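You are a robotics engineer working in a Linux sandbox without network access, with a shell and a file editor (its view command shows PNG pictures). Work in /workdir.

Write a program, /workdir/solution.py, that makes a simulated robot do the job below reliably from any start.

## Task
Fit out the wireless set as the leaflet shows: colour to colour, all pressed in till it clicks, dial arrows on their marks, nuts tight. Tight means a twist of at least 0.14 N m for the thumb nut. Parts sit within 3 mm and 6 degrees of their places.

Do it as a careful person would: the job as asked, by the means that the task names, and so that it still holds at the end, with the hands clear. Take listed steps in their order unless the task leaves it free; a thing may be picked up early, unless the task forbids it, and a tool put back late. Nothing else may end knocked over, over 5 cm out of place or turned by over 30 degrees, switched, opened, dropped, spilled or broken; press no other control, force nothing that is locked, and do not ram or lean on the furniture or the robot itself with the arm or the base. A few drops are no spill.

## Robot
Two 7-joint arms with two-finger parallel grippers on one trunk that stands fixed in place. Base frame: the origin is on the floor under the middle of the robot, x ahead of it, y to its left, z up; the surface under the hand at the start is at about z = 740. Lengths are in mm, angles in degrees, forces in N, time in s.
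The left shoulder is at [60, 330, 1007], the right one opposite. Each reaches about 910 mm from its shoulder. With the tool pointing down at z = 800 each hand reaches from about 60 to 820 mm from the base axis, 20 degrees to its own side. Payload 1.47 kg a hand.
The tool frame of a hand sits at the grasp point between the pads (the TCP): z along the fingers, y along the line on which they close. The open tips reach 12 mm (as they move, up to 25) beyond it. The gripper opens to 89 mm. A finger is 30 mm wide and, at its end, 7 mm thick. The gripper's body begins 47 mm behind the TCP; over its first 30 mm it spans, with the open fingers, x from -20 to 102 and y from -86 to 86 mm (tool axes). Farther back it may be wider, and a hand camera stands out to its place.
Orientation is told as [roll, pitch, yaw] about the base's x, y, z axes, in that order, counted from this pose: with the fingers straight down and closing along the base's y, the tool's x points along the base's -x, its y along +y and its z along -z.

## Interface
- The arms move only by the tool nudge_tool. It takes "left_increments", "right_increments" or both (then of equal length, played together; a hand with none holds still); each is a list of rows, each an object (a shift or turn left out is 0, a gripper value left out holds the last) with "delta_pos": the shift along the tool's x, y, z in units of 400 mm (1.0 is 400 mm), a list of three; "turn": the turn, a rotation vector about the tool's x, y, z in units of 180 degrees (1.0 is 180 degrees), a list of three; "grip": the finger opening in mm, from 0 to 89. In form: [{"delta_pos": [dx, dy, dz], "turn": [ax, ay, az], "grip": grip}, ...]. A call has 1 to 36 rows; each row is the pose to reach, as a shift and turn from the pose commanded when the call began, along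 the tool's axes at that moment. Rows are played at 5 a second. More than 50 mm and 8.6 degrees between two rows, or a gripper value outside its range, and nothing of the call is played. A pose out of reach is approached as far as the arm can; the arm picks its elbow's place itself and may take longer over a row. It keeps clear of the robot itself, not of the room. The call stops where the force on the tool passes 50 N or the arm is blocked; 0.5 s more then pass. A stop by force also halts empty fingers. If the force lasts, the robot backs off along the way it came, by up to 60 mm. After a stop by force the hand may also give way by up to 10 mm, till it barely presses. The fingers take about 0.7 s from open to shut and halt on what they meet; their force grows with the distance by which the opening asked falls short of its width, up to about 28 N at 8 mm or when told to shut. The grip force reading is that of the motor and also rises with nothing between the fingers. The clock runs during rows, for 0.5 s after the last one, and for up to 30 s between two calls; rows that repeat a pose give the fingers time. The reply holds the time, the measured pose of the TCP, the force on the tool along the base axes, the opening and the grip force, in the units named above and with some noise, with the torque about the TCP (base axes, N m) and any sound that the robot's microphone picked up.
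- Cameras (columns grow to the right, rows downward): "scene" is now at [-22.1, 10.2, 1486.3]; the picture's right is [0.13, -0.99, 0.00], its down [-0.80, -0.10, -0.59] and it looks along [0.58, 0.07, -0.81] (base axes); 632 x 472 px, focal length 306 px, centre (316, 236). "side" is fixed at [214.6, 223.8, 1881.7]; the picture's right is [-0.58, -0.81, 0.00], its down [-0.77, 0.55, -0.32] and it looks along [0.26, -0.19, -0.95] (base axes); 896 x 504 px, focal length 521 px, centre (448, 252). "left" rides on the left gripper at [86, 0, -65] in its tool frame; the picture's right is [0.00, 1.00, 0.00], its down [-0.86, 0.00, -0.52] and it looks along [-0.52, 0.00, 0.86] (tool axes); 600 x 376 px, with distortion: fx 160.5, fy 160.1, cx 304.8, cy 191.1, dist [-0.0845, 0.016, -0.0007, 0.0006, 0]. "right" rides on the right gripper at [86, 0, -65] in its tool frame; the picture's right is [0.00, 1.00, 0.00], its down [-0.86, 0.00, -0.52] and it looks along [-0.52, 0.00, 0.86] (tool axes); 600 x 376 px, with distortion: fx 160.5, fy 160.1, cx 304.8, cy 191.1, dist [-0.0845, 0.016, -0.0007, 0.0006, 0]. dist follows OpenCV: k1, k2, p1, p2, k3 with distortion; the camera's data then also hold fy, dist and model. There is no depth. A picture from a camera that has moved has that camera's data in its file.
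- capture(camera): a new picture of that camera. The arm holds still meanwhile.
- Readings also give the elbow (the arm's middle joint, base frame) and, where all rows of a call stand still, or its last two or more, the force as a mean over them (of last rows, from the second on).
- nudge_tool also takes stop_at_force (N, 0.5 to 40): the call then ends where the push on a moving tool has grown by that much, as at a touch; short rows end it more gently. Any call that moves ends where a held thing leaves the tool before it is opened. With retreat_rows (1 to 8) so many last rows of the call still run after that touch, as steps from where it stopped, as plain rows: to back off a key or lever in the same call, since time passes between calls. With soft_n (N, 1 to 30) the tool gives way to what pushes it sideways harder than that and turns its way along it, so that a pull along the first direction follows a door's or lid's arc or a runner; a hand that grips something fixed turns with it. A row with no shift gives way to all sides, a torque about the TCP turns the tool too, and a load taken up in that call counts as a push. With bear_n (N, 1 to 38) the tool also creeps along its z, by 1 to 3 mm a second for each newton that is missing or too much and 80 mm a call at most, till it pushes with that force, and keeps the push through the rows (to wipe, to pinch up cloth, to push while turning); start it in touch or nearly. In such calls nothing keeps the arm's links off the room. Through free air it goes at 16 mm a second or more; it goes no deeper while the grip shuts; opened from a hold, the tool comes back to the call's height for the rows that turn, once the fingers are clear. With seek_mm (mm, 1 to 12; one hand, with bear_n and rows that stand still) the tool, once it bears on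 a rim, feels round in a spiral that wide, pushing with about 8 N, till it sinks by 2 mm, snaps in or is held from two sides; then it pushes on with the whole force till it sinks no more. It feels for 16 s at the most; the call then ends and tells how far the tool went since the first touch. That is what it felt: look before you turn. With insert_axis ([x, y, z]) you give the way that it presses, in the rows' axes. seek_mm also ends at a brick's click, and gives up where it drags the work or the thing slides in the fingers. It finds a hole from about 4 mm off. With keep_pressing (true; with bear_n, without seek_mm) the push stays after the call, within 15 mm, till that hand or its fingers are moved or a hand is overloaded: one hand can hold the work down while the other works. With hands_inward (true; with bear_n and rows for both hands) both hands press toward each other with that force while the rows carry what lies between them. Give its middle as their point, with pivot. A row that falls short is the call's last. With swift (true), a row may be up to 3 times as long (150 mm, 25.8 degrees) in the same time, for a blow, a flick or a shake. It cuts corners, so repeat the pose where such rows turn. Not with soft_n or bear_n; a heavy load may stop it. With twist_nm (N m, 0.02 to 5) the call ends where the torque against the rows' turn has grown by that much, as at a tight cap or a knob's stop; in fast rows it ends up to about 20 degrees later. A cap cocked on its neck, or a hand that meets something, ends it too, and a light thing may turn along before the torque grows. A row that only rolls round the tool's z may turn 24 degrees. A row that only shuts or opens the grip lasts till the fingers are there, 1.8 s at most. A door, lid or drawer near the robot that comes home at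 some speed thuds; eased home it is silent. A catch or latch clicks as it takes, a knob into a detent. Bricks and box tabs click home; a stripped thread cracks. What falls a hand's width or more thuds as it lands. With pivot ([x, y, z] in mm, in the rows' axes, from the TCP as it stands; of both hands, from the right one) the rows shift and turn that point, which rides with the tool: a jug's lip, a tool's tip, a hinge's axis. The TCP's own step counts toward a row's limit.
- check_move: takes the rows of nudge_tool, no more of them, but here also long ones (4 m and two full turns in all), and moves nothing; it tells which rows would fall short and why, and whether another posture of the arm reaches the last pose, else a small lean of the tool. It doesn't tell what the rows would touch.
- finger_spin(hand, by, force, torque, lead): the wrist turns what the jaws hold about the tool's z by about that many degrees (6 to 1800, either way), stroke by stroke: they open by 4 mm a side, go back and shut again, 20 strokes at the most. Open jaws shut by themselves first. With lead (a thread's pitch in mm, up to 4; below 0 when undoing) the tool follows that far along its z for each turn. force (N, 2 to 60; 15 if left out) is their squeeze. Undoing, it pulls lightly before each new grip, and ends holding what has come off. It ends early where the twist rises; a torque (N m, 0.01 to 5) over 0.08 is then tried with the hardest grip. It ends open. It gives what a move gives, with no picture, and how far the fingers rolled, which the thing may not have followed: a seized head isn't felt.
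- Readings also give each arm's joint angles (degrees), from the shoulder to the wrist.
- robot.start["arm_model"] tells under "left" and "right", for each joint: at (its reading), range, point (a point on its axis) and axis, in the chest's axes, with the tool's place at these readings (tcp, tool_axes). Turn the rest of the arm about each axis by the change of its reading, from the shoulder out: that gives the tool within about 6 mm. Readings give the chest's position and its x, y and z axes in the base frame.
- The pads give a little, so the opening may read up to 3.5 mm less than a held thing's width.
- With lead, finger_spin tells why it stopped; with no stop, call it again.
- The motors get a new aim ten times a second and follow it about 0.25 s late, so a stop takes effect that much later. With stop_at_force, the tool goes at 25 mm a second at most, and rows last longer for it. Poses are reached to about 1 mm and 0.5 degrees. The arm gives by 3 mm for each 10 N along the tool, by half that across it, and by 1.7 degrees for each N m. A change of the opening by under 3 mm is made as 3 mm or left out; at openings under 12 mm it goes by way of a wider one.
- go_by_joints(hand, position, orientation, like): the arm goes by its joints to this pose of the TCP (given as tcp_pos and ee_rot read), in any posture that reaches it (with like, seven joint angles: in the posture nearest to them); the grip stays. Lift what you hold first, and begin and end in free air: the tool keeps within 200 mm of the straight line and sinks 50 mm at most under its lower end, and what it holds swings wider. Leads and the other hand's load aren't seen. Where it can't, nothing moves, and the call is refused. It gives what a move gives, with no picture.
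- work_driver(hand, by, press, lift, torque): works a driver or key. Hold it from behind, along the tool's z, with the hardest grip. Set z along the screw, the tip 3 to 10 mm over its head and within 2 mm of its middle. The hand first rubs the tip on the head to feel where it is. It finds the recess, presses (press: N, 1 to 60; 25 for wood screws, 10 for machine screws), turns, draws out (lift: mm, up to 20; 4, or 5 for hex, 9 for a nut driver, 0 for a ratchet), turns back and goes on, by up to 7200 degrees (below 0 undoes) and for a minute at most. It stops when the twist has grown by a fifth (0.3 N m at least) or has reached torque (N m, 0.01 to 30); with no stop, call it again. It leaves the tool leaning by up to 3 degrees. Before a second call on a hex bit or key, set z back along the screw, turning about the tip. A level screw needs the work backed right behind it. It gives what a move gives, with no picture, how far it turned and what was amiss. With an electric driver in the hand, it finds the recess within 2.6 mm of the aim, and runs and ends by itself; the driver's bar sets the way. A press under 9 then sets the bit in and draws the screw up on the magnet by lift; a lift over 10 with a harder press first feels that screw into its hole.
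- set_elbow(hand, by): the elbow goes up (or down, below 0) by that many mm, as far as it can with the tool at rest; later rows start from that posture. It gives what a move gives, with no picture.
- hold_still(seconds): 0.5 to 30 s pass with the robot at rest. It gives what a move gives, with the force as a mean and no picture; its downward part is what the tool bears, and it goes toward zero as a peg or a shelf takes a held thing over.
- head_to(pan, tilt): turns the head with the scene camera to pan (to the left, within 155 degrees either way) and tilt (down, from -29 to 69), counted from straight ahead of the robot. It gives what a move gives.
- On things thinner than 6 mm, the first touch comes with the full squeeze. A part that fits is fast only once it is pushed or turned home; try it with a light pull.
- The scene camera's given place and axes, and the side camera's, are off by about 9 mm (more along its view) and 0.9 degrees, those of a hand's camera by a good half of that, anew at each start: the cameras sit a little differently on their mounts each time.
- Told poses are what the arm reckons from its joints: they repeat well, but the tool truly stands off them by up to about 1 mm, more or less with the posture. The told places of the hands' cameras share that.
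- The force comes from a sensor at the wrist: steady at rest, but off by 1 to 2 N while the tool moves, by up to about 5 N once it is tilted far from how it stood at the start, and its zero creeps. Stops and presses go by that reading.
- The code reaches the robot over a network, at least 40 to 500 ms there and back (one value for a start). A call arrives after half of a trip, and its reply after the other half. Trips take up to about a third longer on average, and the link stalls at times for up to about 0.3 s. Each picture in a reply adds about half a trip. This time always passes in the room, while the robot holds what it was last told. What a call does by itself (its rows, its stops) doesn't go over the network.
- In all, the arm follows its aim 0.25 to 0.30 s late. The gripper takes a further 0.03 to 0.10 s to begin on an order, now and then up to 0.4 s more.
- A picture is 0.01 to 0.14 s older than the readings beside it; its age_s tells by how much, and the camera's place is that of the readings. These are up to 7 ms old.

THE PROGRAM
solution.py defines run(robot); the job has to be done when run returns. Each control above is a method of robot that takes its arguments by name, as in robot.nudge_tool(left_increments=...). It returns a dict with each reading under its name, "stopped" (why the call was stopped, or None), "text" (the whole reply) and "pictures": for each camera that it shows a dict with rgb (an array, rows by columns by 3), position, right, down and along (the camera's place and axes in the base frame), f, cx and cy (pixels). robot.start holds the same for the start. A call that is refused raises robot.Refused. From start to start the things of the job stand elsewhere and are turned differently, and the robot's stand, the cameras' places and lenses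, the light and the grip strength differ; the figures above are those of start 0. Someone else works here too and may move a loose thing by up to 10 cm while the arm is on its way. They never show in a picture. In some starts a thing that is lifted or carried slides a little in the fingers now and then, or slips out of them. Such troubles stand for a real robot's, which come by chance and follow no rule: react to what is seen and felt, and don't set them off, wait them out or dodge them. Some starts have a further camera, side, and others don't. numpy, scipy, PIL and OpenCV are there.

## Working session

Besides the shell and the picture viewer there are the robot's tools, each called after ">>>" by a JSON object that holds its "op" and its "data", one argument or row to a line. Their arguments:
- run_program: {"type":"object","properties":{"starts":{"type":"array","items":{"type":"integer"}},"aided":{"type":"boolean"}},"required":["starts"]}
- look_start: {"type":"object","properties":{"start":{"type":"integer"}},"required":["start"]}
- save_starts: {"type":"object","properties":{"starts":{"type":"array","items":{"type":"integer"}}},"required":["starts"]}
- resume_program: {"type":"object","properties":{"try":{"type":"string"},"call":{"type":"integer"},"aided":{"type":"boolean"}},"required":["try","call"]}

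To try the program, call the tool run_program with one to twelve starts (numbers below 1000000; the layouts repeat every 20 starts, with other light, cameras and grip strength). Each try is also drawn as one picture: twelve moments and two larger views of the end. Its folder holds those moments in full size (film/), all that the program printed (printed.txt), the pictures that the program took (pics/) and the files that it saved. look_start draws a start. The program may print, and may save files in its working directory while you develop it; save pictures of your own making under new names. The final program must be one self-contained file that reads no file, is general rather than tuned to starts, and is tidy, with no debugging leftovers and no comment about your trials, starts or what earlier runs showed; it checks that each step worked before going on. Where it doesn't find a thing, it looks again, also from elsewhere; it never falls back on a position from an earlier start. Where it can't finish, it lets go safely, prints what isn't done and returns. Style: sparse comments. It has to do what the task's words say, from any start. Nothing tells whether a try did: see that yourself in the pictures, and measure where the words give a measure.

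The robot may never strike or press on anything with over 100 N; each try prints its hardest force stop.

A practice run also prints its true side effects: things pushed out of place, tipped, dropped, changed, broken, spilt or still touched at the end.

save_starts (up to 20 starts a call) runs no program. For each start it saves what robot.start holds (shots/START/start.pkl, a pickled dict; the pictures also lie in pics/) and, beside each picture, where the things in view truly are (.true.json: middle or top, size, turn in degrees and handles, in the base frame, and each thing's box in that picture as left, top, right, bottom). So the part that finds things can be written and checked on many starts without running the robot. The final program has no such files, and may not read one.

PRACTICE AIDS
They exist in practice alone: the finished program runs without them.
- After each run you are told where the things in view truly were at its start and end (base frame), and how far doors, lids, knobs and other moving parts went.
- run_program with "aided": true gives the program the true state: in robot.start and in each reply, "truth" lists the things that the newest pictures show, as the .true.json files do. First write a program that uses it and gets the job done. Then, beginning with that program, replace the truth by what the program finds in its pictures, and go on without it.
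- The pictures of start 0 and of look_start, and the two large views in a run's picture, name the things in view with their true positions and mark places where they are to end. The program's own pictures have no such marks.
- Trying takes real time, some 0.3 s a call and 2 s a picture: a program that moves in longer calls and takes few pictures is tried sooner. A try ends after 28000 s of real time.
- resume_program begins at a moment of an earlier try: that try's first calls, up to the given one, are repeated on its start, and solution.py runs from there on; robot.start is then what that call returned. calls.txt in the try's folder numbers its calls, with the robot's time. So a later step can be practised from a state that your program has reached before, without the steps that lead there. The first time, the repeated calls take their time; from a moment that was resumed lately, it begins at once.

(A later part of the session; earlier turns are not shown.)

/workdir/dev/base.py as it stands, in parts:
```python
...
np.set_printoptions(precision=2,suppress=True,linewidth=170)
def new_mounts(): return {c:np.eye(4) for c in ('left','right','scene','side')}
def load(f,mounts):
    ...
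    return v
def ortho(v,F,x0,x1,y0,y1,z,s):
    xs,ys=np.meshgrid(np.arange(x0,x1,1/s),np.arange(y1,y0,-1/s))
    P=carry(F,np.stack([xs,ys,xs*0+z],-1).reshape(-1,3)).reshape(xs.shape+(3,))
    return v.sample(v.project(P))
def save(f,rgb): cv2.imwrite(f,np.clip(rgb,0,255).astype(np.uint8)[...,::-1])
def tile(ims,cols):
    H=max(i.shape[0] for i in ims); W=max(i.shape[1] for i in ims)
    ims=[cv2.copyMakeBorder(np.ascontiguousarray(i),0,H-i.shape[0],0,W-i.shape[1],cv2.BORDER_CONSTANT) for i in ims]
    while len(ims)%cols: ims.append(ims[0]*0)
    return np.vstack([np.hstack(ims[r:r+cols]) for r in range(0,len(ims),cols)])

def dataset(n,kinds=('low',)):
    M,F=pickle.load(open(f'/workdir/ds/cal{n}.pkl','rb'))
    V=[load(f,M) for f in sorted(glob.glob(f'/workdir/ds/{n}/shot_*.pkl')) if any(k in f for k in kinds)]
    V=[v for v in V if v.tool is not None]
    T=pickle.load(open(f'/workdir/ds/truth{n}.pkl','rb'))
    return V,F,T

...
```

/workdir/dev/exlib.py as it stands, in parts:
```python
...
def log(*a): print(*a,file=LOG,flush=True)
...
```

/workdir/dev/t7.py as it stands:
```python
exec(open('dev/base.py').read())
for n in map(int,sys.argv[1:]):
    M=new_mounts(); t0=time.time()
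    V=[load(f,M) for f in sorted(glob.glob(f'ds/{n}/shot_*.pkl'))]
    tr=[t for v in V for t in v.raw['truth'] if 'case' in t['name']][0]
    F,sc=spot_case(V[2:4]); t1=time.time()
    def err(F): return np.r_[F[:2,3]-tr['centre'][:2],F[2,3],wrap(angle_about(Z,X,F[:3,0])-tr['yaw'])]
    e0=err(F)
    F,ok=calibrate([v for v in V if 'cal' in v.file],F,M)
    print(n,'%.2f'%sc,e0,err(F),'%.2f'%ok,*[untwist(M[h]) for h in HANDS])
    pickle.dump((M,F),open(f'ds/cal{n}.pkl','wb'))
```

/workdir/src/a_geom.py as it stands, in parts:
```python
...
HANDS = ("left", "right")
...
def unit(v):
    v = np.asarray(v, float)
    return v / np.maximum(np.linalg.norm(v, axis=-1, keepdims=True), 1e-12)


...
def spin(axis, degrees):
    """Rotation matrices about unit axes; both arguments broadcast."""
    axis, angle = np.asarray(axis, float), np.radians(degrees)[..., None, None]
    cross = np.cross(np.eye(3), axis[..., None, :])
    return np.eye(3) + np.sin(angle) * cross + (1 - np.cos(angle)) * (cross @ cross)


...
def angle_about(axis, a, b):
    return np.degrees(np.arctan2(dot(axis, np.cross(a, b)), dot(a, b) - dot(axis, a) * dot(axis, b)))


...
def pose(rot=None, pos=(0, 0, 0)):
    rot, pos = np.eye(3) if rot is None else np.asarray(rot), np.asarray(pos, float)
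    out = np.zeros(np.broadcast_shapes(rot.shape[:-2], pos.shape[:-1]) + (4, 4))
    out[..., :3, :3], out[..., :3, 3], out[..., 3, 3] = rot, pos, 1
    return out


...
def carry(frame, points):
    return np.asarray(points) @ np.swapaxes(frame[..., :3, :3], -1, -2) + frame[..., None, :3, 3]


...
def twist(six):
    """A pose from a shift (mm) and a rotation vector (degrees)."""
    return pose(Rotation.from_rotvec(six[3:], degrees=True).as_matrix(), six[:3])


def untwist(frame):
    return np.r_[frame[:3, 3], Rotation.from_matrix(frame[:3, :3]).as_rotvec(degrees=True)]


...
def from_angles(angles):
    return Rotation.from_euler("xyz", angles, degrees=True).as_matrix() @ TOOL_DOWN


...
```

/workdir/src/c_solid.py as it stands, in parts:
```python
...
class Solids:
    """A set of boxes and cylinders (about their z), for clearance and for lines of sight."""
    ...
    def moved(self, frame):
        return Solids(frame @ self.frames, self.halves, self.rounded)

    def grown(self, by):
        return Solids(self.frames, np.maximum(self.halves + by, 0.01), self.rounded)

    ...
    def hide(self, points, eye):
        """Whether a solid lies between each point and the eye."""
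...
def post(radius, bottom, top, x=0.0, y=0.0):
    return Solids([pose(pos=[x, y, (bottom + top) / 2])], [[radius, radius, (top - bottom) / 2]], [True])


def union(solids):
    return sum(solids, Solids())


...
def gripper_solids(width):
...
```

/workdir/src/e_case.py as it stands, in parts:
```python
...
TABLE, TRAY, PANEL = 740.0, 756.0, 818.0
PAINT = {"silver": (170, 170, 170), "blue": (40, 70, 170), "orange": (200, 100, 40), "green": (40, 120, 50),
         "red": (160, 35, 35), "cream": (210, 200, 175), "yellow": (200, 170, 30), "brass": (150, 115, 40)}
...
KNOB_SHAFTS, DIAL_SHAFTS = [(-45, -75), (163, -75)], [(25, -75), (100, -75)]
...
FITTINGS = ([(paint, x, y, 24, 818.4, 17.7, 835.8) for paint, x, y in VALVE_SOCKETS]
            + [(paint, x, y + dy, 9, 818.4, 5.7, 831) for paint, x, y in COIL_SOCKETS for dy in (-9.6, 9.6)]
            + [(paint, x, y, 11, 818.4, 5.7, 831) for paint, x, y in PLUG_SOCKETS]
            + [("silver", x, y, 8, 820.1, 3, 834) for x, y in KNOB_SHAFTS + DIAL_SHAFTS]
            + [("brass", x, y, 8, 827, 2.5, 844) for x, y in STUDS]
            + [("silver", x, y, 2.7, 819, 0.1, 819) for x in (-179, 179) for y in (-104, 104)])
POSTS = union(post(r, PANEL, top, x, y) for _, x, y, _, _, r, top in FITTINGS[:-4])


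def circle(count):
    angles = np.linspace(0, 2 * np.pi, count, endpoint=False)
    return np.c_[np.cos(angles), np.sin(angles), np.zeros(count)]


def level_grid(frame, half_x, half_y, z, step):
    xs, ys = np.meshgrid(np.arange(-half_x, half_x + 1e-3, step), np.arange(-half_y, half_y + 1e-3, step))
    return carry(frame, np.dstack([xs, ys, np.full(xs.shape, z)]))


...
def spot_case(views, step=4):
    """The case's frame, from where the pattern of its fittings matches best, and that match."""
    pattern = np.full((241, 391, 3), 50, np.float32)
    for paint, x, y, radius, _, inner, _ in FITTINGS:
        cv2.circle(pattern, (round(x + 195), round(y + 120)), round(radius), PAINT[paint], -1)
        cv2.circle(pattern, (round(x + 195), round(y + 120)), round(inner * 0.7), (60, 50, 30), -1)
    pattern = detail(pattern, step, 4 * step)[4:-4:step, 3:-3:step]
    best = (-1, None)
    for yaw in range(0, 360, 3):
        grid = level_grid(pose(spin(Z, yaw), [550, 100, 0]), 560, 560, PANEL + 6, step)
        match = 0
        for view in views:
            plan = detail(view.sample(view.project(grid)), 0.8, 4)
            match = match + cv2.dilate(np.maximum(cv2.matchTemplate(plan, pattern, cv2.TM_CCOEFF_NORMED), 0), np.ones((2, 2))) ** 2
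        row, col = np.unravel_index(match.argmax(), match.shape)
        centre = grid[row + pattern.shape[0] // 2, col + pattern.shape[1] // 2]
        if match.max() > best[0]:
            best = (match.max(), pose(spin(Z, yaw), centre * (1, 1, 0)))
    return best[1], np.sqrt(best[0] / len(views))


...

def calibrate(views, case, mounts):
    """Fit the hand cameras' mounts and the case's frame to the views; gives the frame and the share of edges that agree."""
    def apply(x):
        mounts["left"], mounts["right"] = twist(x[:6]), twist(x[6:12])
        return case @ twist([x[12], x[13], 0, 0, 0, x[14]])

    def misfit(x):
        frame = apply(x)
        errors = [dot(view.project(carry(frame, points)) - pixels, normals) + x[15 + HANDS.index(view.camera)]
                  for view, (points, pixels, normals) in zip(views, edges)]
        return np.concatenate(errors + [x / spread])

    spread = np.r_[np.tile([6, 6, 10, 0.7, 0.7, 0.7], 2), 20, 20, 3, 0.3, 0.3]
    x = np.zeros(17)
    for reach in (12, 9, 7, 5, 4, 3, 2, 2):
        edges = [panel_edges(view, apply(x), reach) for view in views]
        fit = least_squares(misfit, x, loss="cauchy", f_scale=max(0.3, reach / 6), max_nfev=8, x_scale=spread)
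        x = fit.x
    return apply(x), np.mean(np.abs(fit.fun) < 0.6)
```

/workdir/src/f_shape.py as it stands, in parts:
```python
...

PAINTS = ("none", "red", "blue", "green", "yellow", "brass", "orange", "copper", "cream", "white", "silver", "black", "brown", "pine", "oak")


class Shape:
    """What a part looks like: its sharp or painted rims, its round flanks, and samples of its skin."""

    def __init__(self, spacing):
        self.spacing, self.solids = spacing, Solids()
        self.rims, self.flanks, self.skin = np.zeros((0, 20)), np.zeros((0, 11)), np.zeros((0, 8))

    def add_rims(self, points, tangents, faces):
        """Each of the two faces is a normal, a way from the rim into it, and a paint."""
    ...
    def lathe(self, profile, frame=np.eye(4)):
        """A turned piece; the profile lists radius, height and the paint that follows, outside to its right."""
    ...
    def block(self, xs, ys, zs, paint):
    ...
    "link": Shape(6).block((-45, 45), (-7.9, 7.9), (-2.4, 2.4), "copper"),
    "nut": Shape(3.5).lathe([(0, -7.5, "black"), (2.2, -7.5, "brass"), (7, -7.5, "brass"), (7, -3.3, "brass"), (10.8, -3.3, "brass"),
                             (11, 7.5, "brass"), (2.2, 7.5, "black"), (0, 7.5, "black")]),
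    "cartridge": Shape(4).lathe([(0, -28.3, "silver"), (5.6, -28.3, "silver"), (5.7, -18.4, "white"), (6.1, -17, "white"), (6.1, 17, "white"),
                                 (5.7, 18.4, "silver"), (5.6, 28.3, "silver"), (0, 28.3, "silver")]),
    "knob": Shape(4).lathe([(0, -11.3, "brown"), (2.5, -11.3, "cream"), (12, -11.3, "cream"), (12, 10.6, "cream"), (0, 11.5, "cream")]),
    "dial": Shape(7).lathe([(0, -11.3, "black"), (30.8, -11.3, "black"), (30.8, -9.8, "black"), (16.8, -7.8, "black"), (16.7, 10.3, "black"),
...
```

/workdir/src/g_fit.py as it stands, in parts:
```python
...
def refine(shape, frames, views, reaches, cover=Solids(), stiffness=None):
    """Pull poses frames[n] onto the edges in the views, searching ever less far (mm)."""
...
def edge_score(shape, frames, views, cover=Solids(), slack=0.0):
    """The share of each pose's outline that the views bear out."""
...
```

View /workdir/v/a.png

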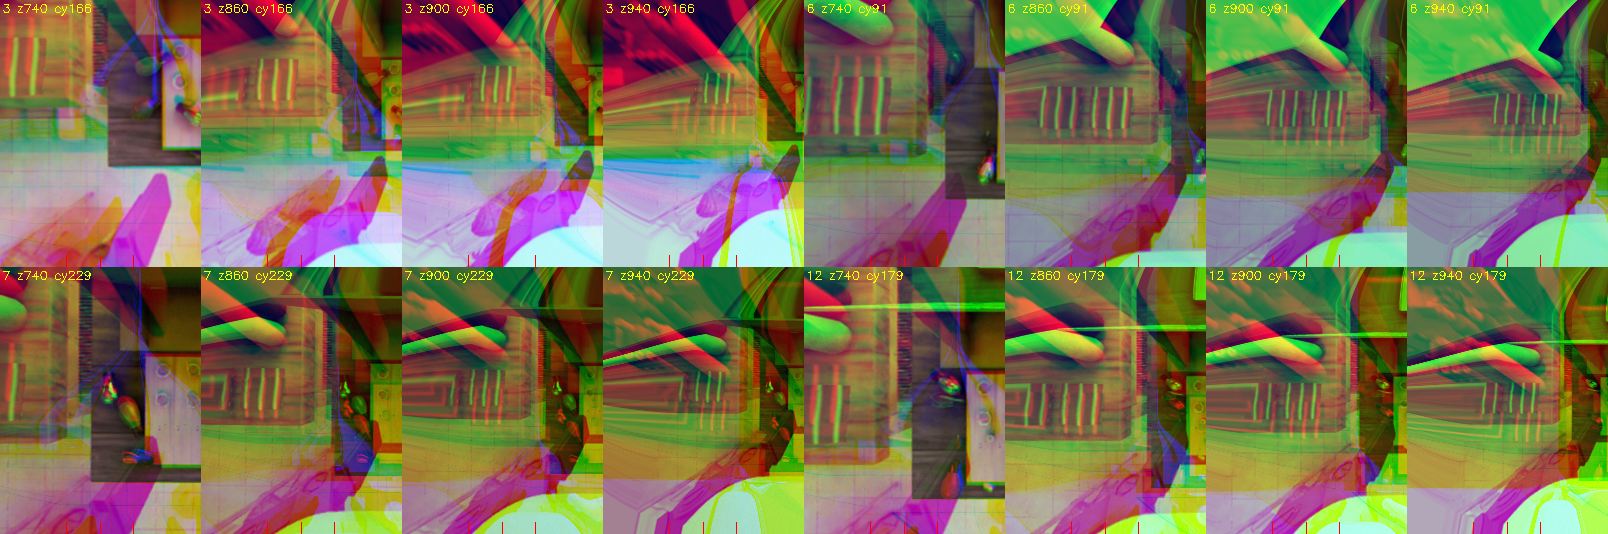

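```bash
cd /workdir && cat > src/d_view.py <<'E'
# ---------------------------------------------------------------- cameras

# hue and its leeway (degrees), least and most saturation, least and most lightness; all against plain steel
TONES = {
    "none": (0, 999, 9, 9, 9, 9), "red": (0, 16, 0.5, 9, -9, 9), "blue": (111, 26, 0.24, 9, -9, 9), "green": (-128, 24, 0.3, 9, -9, 9),
    "yellow": (-82, 9, 0.38, 9, -1.4, 9), "brass": (-65, 13, 0.39, 9, -9, 9), "orange": (-46, 12, 0.46, 9, -1.5, 9),
    "copper": (-37, 10, 0.42, 9, -1.6, 9), "cream": (0, 999, -1, 0.145, -0.45, 9), "silver": (0, 999, -1, 0.125, -9, 9),
    "black": (0, 999, -1, 0.14, -9, -0.6), "hole": (0, 999, -1, 9, -9, -0.7), "brown": (-18, 19, 0.14, 0.6, -9, -0.75),
    "pine": (-59, 13, 0.13, 0.42, -0.55, 9), "wood": (-45, 30, 0.11, 0.45, -9, 9)}
PAINTS, TONE_TABLE = list(TONES), np.array(list(TONES.values()), np.float32).T


def tone(rgb):
    red, green, blue = np.moveaxis(np.log(rgb + np.float32(10)), -1, 0)
    return np.array([(red + green + blue) / 3, red - green, blue - green])


def ramp(value, width):
    return np.clip(0.5 + value / width, 0, 1)


@dataclass(eq=False)
class Camera:
    """How a camera sits off its told place, and the tone in which it shows steel."""
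    mount: np.ndarray = field(default_factory=pose)
    steel: tuple = (5.0, 0.0, 0.0)


class View:
    def __init__(self, camera, picture, tool, width):
        axes = np.column_stack([picture["right"], picture["down"], picture["along"]])
        self.told = pose(Rotation.from_matrix(axes).as_matrix(), picture["position"])
        self.camera, self.tool, self.gripper = camera, tool, gripper_solids(width).grown(1.0).moved(tool)
        self.image = np.asarray(picture["rgb"], np.float32)
        self.focus = np.array([picture["f"], picture.get("fy", picture["f"])], float)
        self.centre = np.array([picture["cx"], picture["cy"]], float) - 0.5
        self.lens = np.array(picture.get("dist", np.zeros(5)), float)

    @property
    def frame(self):
        return self.told @ self.camera.mount

    @property
    def eye(self):
        return self.frame[:3, 3]

    def project(self, points):
        frame = self.frame
        local = (points - frame[:3, 3]) @ frame[:3, :3]
        depth = np.maximum(local[..., 2], 1e-3)
        x, y = np.clip(local[..., 0] / depth, -5, 5), np.clip(local[..., 1] / depth, -5, 5)
        k1, k2, p1, p2, k3 = self.lens
        r2 = x * x + y * y
        gain = 1 + r2 * (k1 + r2 * (k2 + r2 * k3))
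        u = x * gain + 2 * p1 * x * y + p2 * (r2 + 2 * x * x)
        v = y * gain + 2 * p2 * x * y + p1 * (r2 + 2 * y * y)
        return np.stack([u, v], axis=-1) * self.focus + self.centre

    def shows(self, points, cover=Solids()):
        """Whether points lie in the picture, hidden neither by the cover nor by the camera's own gripper."""
        pixels, size = self.project(points), np.array(self.image.shape[1::-1])
        good = (unit(points - self.eye) @ self.frame[:3, 2] > 0.3) & np.all((pixels > 4) & (pixels < size - 5), axis=-1)
        good[good] = ~(cover + self.gripper).hide(points[good], self.eye)
        return good

    def sample(self, pixels):
        flat = np.asarray(pixels, np.float32).reshape(-1, 2)
        grid = np.r_[flat, np.zeros((1024 - len(flat) % 1024, 2), np.float32)].reshape(-1, 1024, 2)
        values = cv2.remap(self.image, grid, None, cv2.INTER_LINEAR, borderMode=cv2.BORDER_REPLICATE)
        return values.reshape(-1, 3)[:len(flat)].reshape(np.shape(pixels)[:-1] + (3,))

    def paint(self, pixels, paints):
        """How well, from 0 to 1, the pixels have these paints (indices into PAINTS)."""
        light, a, b = (layer - np.float32(steel) for layer, steel in zip(tone(self.sample(pixels)), self.camera.steel))
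        hue, saturation = np.degrees(np.arctan2(b, a)), np.hypot(a, b)
        middle, leeway, pale, vivid, dark, bright = TONE_TABLE[:, paints]
        return (ramp(leeway - np.abs(hue - middle), 10) * ramp(np.minimum(saturation - pale, vivid - saturation), 0.1)
                * ramp(np.minimum(light - dark, bright - light), 0.6))


E
python3 - <<'E'
s=open('src/f_shape.py').read()
a=s.index('PAINTS = ('); b=s.index('class Shape')
s=s[:a]+s[b:]
s=s.replace('(0, -7.5, "black")','(0, -7.5, "hole")').replace('(2.2, 7.5, "black"), (0, 7.5, "black")','(2.2, 7.5, "hole"), (0, 7.5, "hole")').replace('"white"','"cream"').replace('(0, -11.3, "brown")','(0, -11.3, "hole")')
open('src/f_shape.py','w').write(s)
s=open('src/e_case.py').read()
s=s.replace('''def calibrate(views, case, mounts):
    """Fit the hand cameras' mounts and the case's frame to the views; gives the frame and the share of edges that agree."""
    def apply(x):
        mounts["left"], mounts["right"] = twist(x[:6]), twist(x[6:12])''','''def calibrate(views, case, cameras):
    """Fit both cameras and the case's frame to the views; gives the frame and the share of edges that agree."""
    def apply(x):
        cameras[0].mount, cameras[1].mount = twist(x[:6]), twist(x[6:12])''').replace("HANDS.index(view.camera)","cameras.index(view.camera)")
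s=s.replace('''    return apply(x), np.mean(np.abs(fit.fun) < 0.6)
''','''    return apply(x), np.mean(np.abs(fit.fun) < 0.6)


def balance(views, case, camera):
    """Take the camera's tone of steel from the washers under the shafts."""
    washers = carry(case, np.concatenate([circle(16) * 5.7 + (x, y, 821) for x, y in KNOB_SHAFTS + DIAL_SHAFTS]))
    colours = [view.sample(view.project(washers[view.shows(washers, POSTS.moved(case)) & (np.linalg.norm(washers - view.eye, axis=1) < 240)]))
               for view in views if view.camera is camera]
    camera.steel = tone(np.median(np.concatenate(colours), axis=0))
''').replace("PAINT = {","SWATCHES = {").replace("PAINT[paint]","SWATCHES[paint]")
s=s.replace('''POSTS = union(post(r, PANEL, top, x, y) for _, x, y, _, _, r, top in FITTINGS[:-4])
''','''POSTS = union(post(r, PANEL, top, x, y) for _, x, y, _, _, r, top in FITTINGS[:-4])
CASE = box((-195, 195), (-120, 120), (TABLE, PANEL))
''')
open('src/e_case.py','w').write(s)
s=open('dev/base.py').read()
a=s.index('def new_mounts'); b=s.index('def ortho')
s=s[:a]+'''def new_mounts(): return {c:Camera() for c in ('left','right')}
def load(f,cams):
    p=pickle.load(open(f,'rb')); c=p['cam']; l=p['last']
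    if c not in HANDS: return None
    v=View(cams[c],p,pose(from_angles(l[c+'_ee_rot']),l[c+'_tcp_pos']),l[c+'_grip_width']); v.file=f; v.raw=p; v.rgb=p['rgb']; v.hand=c; v.width=l[c+'_grip_width']
    return v
'''+s[b:]
s=s.replace("if v.tool is not None]","if v]")
open('dev/base.py','w').write(s)
s=open('dev/t7.py').read()
s=s.replace("    tr=[","    V=[v for v in V if v]\n    tr=[").replace("F,M)\n","F,list(M.values()))\n    for c in M.values(): balance([v for v in V if 'cal' in v.file],F,c)\n").replace("untwist(M[h])","M[h].steel")
open('dev/t7.py','w').write(s)
E
python3 dev/t7.py $(seq 0 19) | tail -3
cat > src/h_scene.py <<'E'
# ---------------------------------------------------------------- finding things

RINGS = [(x, y) for x in (36, 121) for y in (-42.5, 42.5)]
TRAY_SHAPE, RACK_SHAPE = Shape(20).block((-160, 160), (-95, 95), (-16, 0), "pine"), Shape(6)
for ring in RINGS:
    RACK_SHAPE.lathe([(20.5, 0, "pine"), (20.5, 6, "pine"), (15, 6, "pine"), (15, 0, "pine")], pose(pos=[*ring, 0]))


def evidence(views, points, paints, cover, reach=1e4):
    """The mean of how well the views show each paint at each point, the near views counting most."""
    paints = np.array([PAINTS.index(paint) for paint in paints])
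    total, weight = np.zeros(points.shape[:-1] + (len(paints),), np.float32), np.zeros(points.shape[:-1] + (1,), np.float32)
    for view in views:
        distance = np.linalg.norm(points - view.eye, axis=-1)
        seen = distance < reach
        seen[seen] = view.shows(points[seen], cover)
        trust = (250 / np.maximum(distance[seen, None], 220)) ** 3
        total[seen] += trust * view.paint(view.project(points[seen])[:, None], paints)
        weight[seen] += trust
    return total / (weight + 0.01), weight[..., 0]


def best_oblongs(views, centre, z, paint, size, yaws, cover, open_end=False):
    """Frames of the two oblong patches of a paint that stand out best on a level; with open_end their far end is not judged."""
    step, rim = 5, 15
    grid = level_grid(pose(pos=centre), 800, 800, z, step)
    layer, weight = evidence(views, grid, [paint], cover)
    known = (weight > 0.01).astype(np.float32)
    layer, (a, b), found = np.dstack([layer[..., 0] * known, known]), np.round(np.array(size) / step / 2).astype(int), []
    for yaw in yaws:
        turn = cv2.getRotationMatrix2D((800 / step, 800 / step), yaw, 1)
        turned_layer = cv2.warpAffine(layer, turn, known.shape)

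        def mean(along, across, dx=0, dy=0):
            sums = np.roll(cv2.blur(turned_layer, (along, across)), (-dy, -dx), axis=(0, 1))
            return (sums[..., 0] + 0.03) / (sums[..., 1] + 0.06)

        w = rim // step
        steps = [mean(w, 2 * b, dx=s * (a - 1)) - mean(w, 2 * b, dx=s * (a + 2)) for s in ((-1,) if open_end else (-1, 1))]
        steps += [mean(2 * a, w, dy=s * (b - 1)) - mean(2 * a, w, dy=s * (b + 2)) for s in (-1, 1)]
        score = np.mean(steps, axis=0) + steps[0] * open_end + np.min(steps, axis=0) * (not open_end) + mean(2 * a, 2 * b) / 2
        for row, col in np.argwhere((score == cv2.dilate(score, np.ones((31, 31)))) & (score > 0.5)):
            found.append((score[row, col], pose(spin(Z, yaw), centre + z * Z + spin(Z, yaw) @ [col * step - 800, row * step - 800, 0])))
    frames = []
    for _, frame in sorted(found, key=lambda item: -item[0]):
        if all(np.linalg.norm(frame[:3, 3] - other[:3, 3]) > 300 for other in frames):
            frames.append(frame)
    return frames[:2]


def find_trays(views, case):
    trays = best_oblongs(views, case[:3, 3], TRAY, "pine", (320, 190), range(-90, 90, 3), CASE.moved(case))
    level = np.diag([0.01, 0.01, 1e5, 1e5, 1e5, 0.01])
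    return list(refine(TRAY_SHAPE, np.array(trays), views, (10, 6, 4, 3), CASE.moved(case), level)) if trays else []


def find_stands(views, case, trays):
    """Frames of the foot plates of the two card stands."""
    cover = CASE.grown(4).moved(case) + union(TRAY_SHAPE.solids.moved(tray) for tray in trays)
    return best_oblongs(views, case[:3, 3] + 300 * X, TABLE, "silver", (40, 420), np.arange(-20, 21, 1.0), cover, open_end=True)


def find_table(views, case, trays):
    """The table's near, right and left edges."""
    grid = level_grid(pose(pos=case[:3, 3]), 450, 900, TABLE, 3)
    wood, weight = evidence(views, grid, ["wood"], Solids())
    wood = cv2.blur(wood[..., 0], (3, 3))
    corners = np.concatenate([carry(frame, solid.halves * [(-1, -1, 0), (-1, 1, 0), (1, -1, 0), (1, 1, 0)])
                              for frame, solid in [(case, CASE)] + [(tray, TRAY_SHAPE.solids) for tray in trays]])
    (x0, y0, _), (x1, y1, _) = corners.min(axis=0), corners.max(axis=0)
    xs, ys = grid[0, :, 0], grid[:, 0, 1]

    def edge(places, share, start, way):
        beyond = places[(way * (places - start) > 0) & (share < 0.4)]
        return way * np.min(way * beyond, initial=way * start + 250)

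    across, along = wood[(ys > y0) & (ys < y1)].mean(axis=0), wood[:, (xs > x0) & (xs < x1)].mean(axis=1)
    return edge(xs, across, x0, -1), edge(ys, along, y0, -1), edge(ys, along, y1, 1)


E
cat > dev/t20.py <<'E'
exec(open('dev/base.py').read())
ims=[]
def rect(im,G,fr,a,b,col):
    P=carry(fr,[(-a,-b,0),(a,-b,0),(a,b,0),(-a,b,0)])
    uv=np.c_[(G[0,0,1]-P[:,1]),(G[0,0,0]-P[:,0])]/3.5
    cv2.polylines(im,[(uv*16).astype(np.int32)],True,col,1,cv2.LINE_AA,4)
for n in map(int,sys.argv[1:]):
    V,F,T=dataset(n,('over','cal','low')); t0=time.time()
    tr=find_trays(V[:4],F); t1=time.time(); low=[v for v in V if 'cal' not in v.file]
    st=find_stands(low,F,tr); t2=time.time(); tb=find_table(low,F,tr)
    tr=list(refine(TRAY_SHAPE,np.array(tr),low,(4,3,2),CASE.moved(F),np.diag([0.01, 0.01, 1e5, 1e5, 1e5, 0.01])))
    pickle.dump((tr,st,tb),open(f'ds/room{n}.pkl','wb'))
    rk=np.array([t@pose(spin(Z,a)) for t in tr for a in (0,180)])
    print(n,np.array(tb)-F[[0,1,1],3],'rack',edge_score(RACK_SHAPE,rk,low[4:],CASE.moved(F))*10,[np.r_[s[:2,3]-[tb[0],tb[1]],angle_about(Z,X,s[:3,0])].round() for s in st],'%.1f %.1f'%(t1-t0,t2-t1))
    G=level_grid(pose(spin(Z,-90),[F[0,3]+20,F[1,3]+10,0]),680,300,745,3.5)[::-1]
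    best=np.full(G.shape[:2],1e9); out=np.zeros(G.shape)
    for v in low:
        d=np.linalg.norm(G-v.eye,axis=2)+1e4*~v.shows(G,CASE.moved(F))
        m=d<best; out[m]=v.sample(v.project(G))[m]; best[m]=d[m]
    im=(255*(out/255)**.8).astype(np.uint8)
    for t in tr: rect(im,G,t,160,95,(0,255,0))
    for t in st: rect(im,G,t,20,210,(255,0,0))
    rect(im,G,pose(pos=[tb[0]+500,(tb[1]+tb[2])/2,0]),500,(tb[2]-tb[1])/2,(0,0,255)); ims.append(im)
save('v/a.png',tile(ims,5))
E
python3 dev/t20.py $(seq 0 19)
```

```text
17 0.34 [-1.  3.  0.  0.] [0.27 1.4  0.   0.94] 0.82 [ 4.74 -0.04  0.01] [ 5.03 -0.05  0.02]
18 0.33 [ 1. -2.  0.  0.] [ 0.08 -1.33  0.   -0.25] 0.78 [ 5.13 -0.01  0.01] [ 5.16 -0.01  0.01]
19 0.34 [-4.  7.  0. -1.] [-0.72 -0.41  0.    0.26] 0.74 [ 4.67  0.05 -0.11] [ 4.96  0.03 -0.1 ]
0 [-156. -480.  627.] rack [2.72 0.55 0.7  0.8 ] [array([416., 805.,   0.]), array([436., 230.,   0.])] 0.9 1.8
1 [-243. -507.  600.] rack [1.89 0.56 0.55 0.74] [array([413., 807.,   0.]), array([444., 240.,  -5.])] 0.7 1.5
2 [-141. -507.  603.] rack [1.9  0.57 0.65 0.85] [array([416., 812.,   0.]), array([451., 262.,   0.])] 0.6 1.3
3 [-243. -492.  615.] rack [2.36 0.74 0.56 0.72] [array([418., 807.,   0.]), array([426., 296.,  -2.])] 0.7 1.2
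4 [-243. -507.  600.] rack [2.18 0.65 0.66 0.81] [array([418., 807.,   0.]), array([-242.,  122.,    0.])] 0.6 1.2
5 [-243. -510.  600.] rack [2.   0.7  0.63 0.71] [array([418., 810.,   0.]), array([458., 227.,   2.])] 0.7 1.6
6 [-186. -519.  588.] rack [2.04 0.64 0.56 0.66] [array([416., 809.,   0.]), array([452., 250.,  -2.])] 0.6 1.3
7 [-246. -510.  600.] rack [1.84 0.63 0.6  0.9 ] [array([421., 810.,   0.]), array([-57., -98.,  20.])] 0.6 1.5
8 [-225. -531.  579.] rack [2.67 0.63 0.5  0.85] [array([420., 811.,   0.]), array([423., 309.,   6.])] 0.6 1.1
9 [-228. -516.  594.] rack [2.67 0.71 0.57 0.69] [array([418., 811.,   0.]), array([448., 300.,   4.])] 0.6 1.2
10 [-246. -510.  600.] rack [2.4  0.58 0.62 0.77] [array([416., 810.,   0.]), array([441., 235.,   0.])] 0.6 1.2
11 [-246. -513.  600.] rack [1.86 0.47 0.53 0.67] [array([416., 813.,   0.]), array([453., 278.,   3.])] 0.7 1.4
12 [-246. -510.  600.] rack [2.35 0.65 0.61 0.78] [array([421., 810.,   0.]), array([442., 253.,  -2.])] 0.6 1.2
13 [-219. -498.  612.] rack [2.21 0.74 0.54 0.91] [array([419., 808.,   0.]), array([454., 278.,   0.])] 0.6 1.2
14 [-249. -501.  606.] rack [1.95 0.86 0.58 0.83] [array([414., 811.,   0.]), array([441., 253.,   4.])] 0.7 1.2
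15 [-243. -510.  600.] rack [2.27 0.66 0.57 0.73] [array([418., 810.,   0.]), array([-116.,  995.,  -20.])] 0.6 1.2
16 [-246. -510.  600.] rack [1.77 0.47 0.47 0.68] [array([421., 810.,   0.]), array([456., 234.,  -3.])] 0.6 1.7
17 [-246. -516.  594.] rack [1.85 0.61 0.62 0.76] [array([416., 811.,   0.]), array([ 592., 1314.,  -20.])] 0.7 1.2
18 [-243. -507.  600.] rack [1.81 0.43 0.54 0.62] [array([418., 807.,   0.]), array([433., 302.,   0.])] 0.7 1.3
19 [-243. -522.  585.] rack [2.41 0.66 0.49 0.54] [array([418., 807.,   0.]), array([-242.,  122.,    0.])] 0.6 1.5
```

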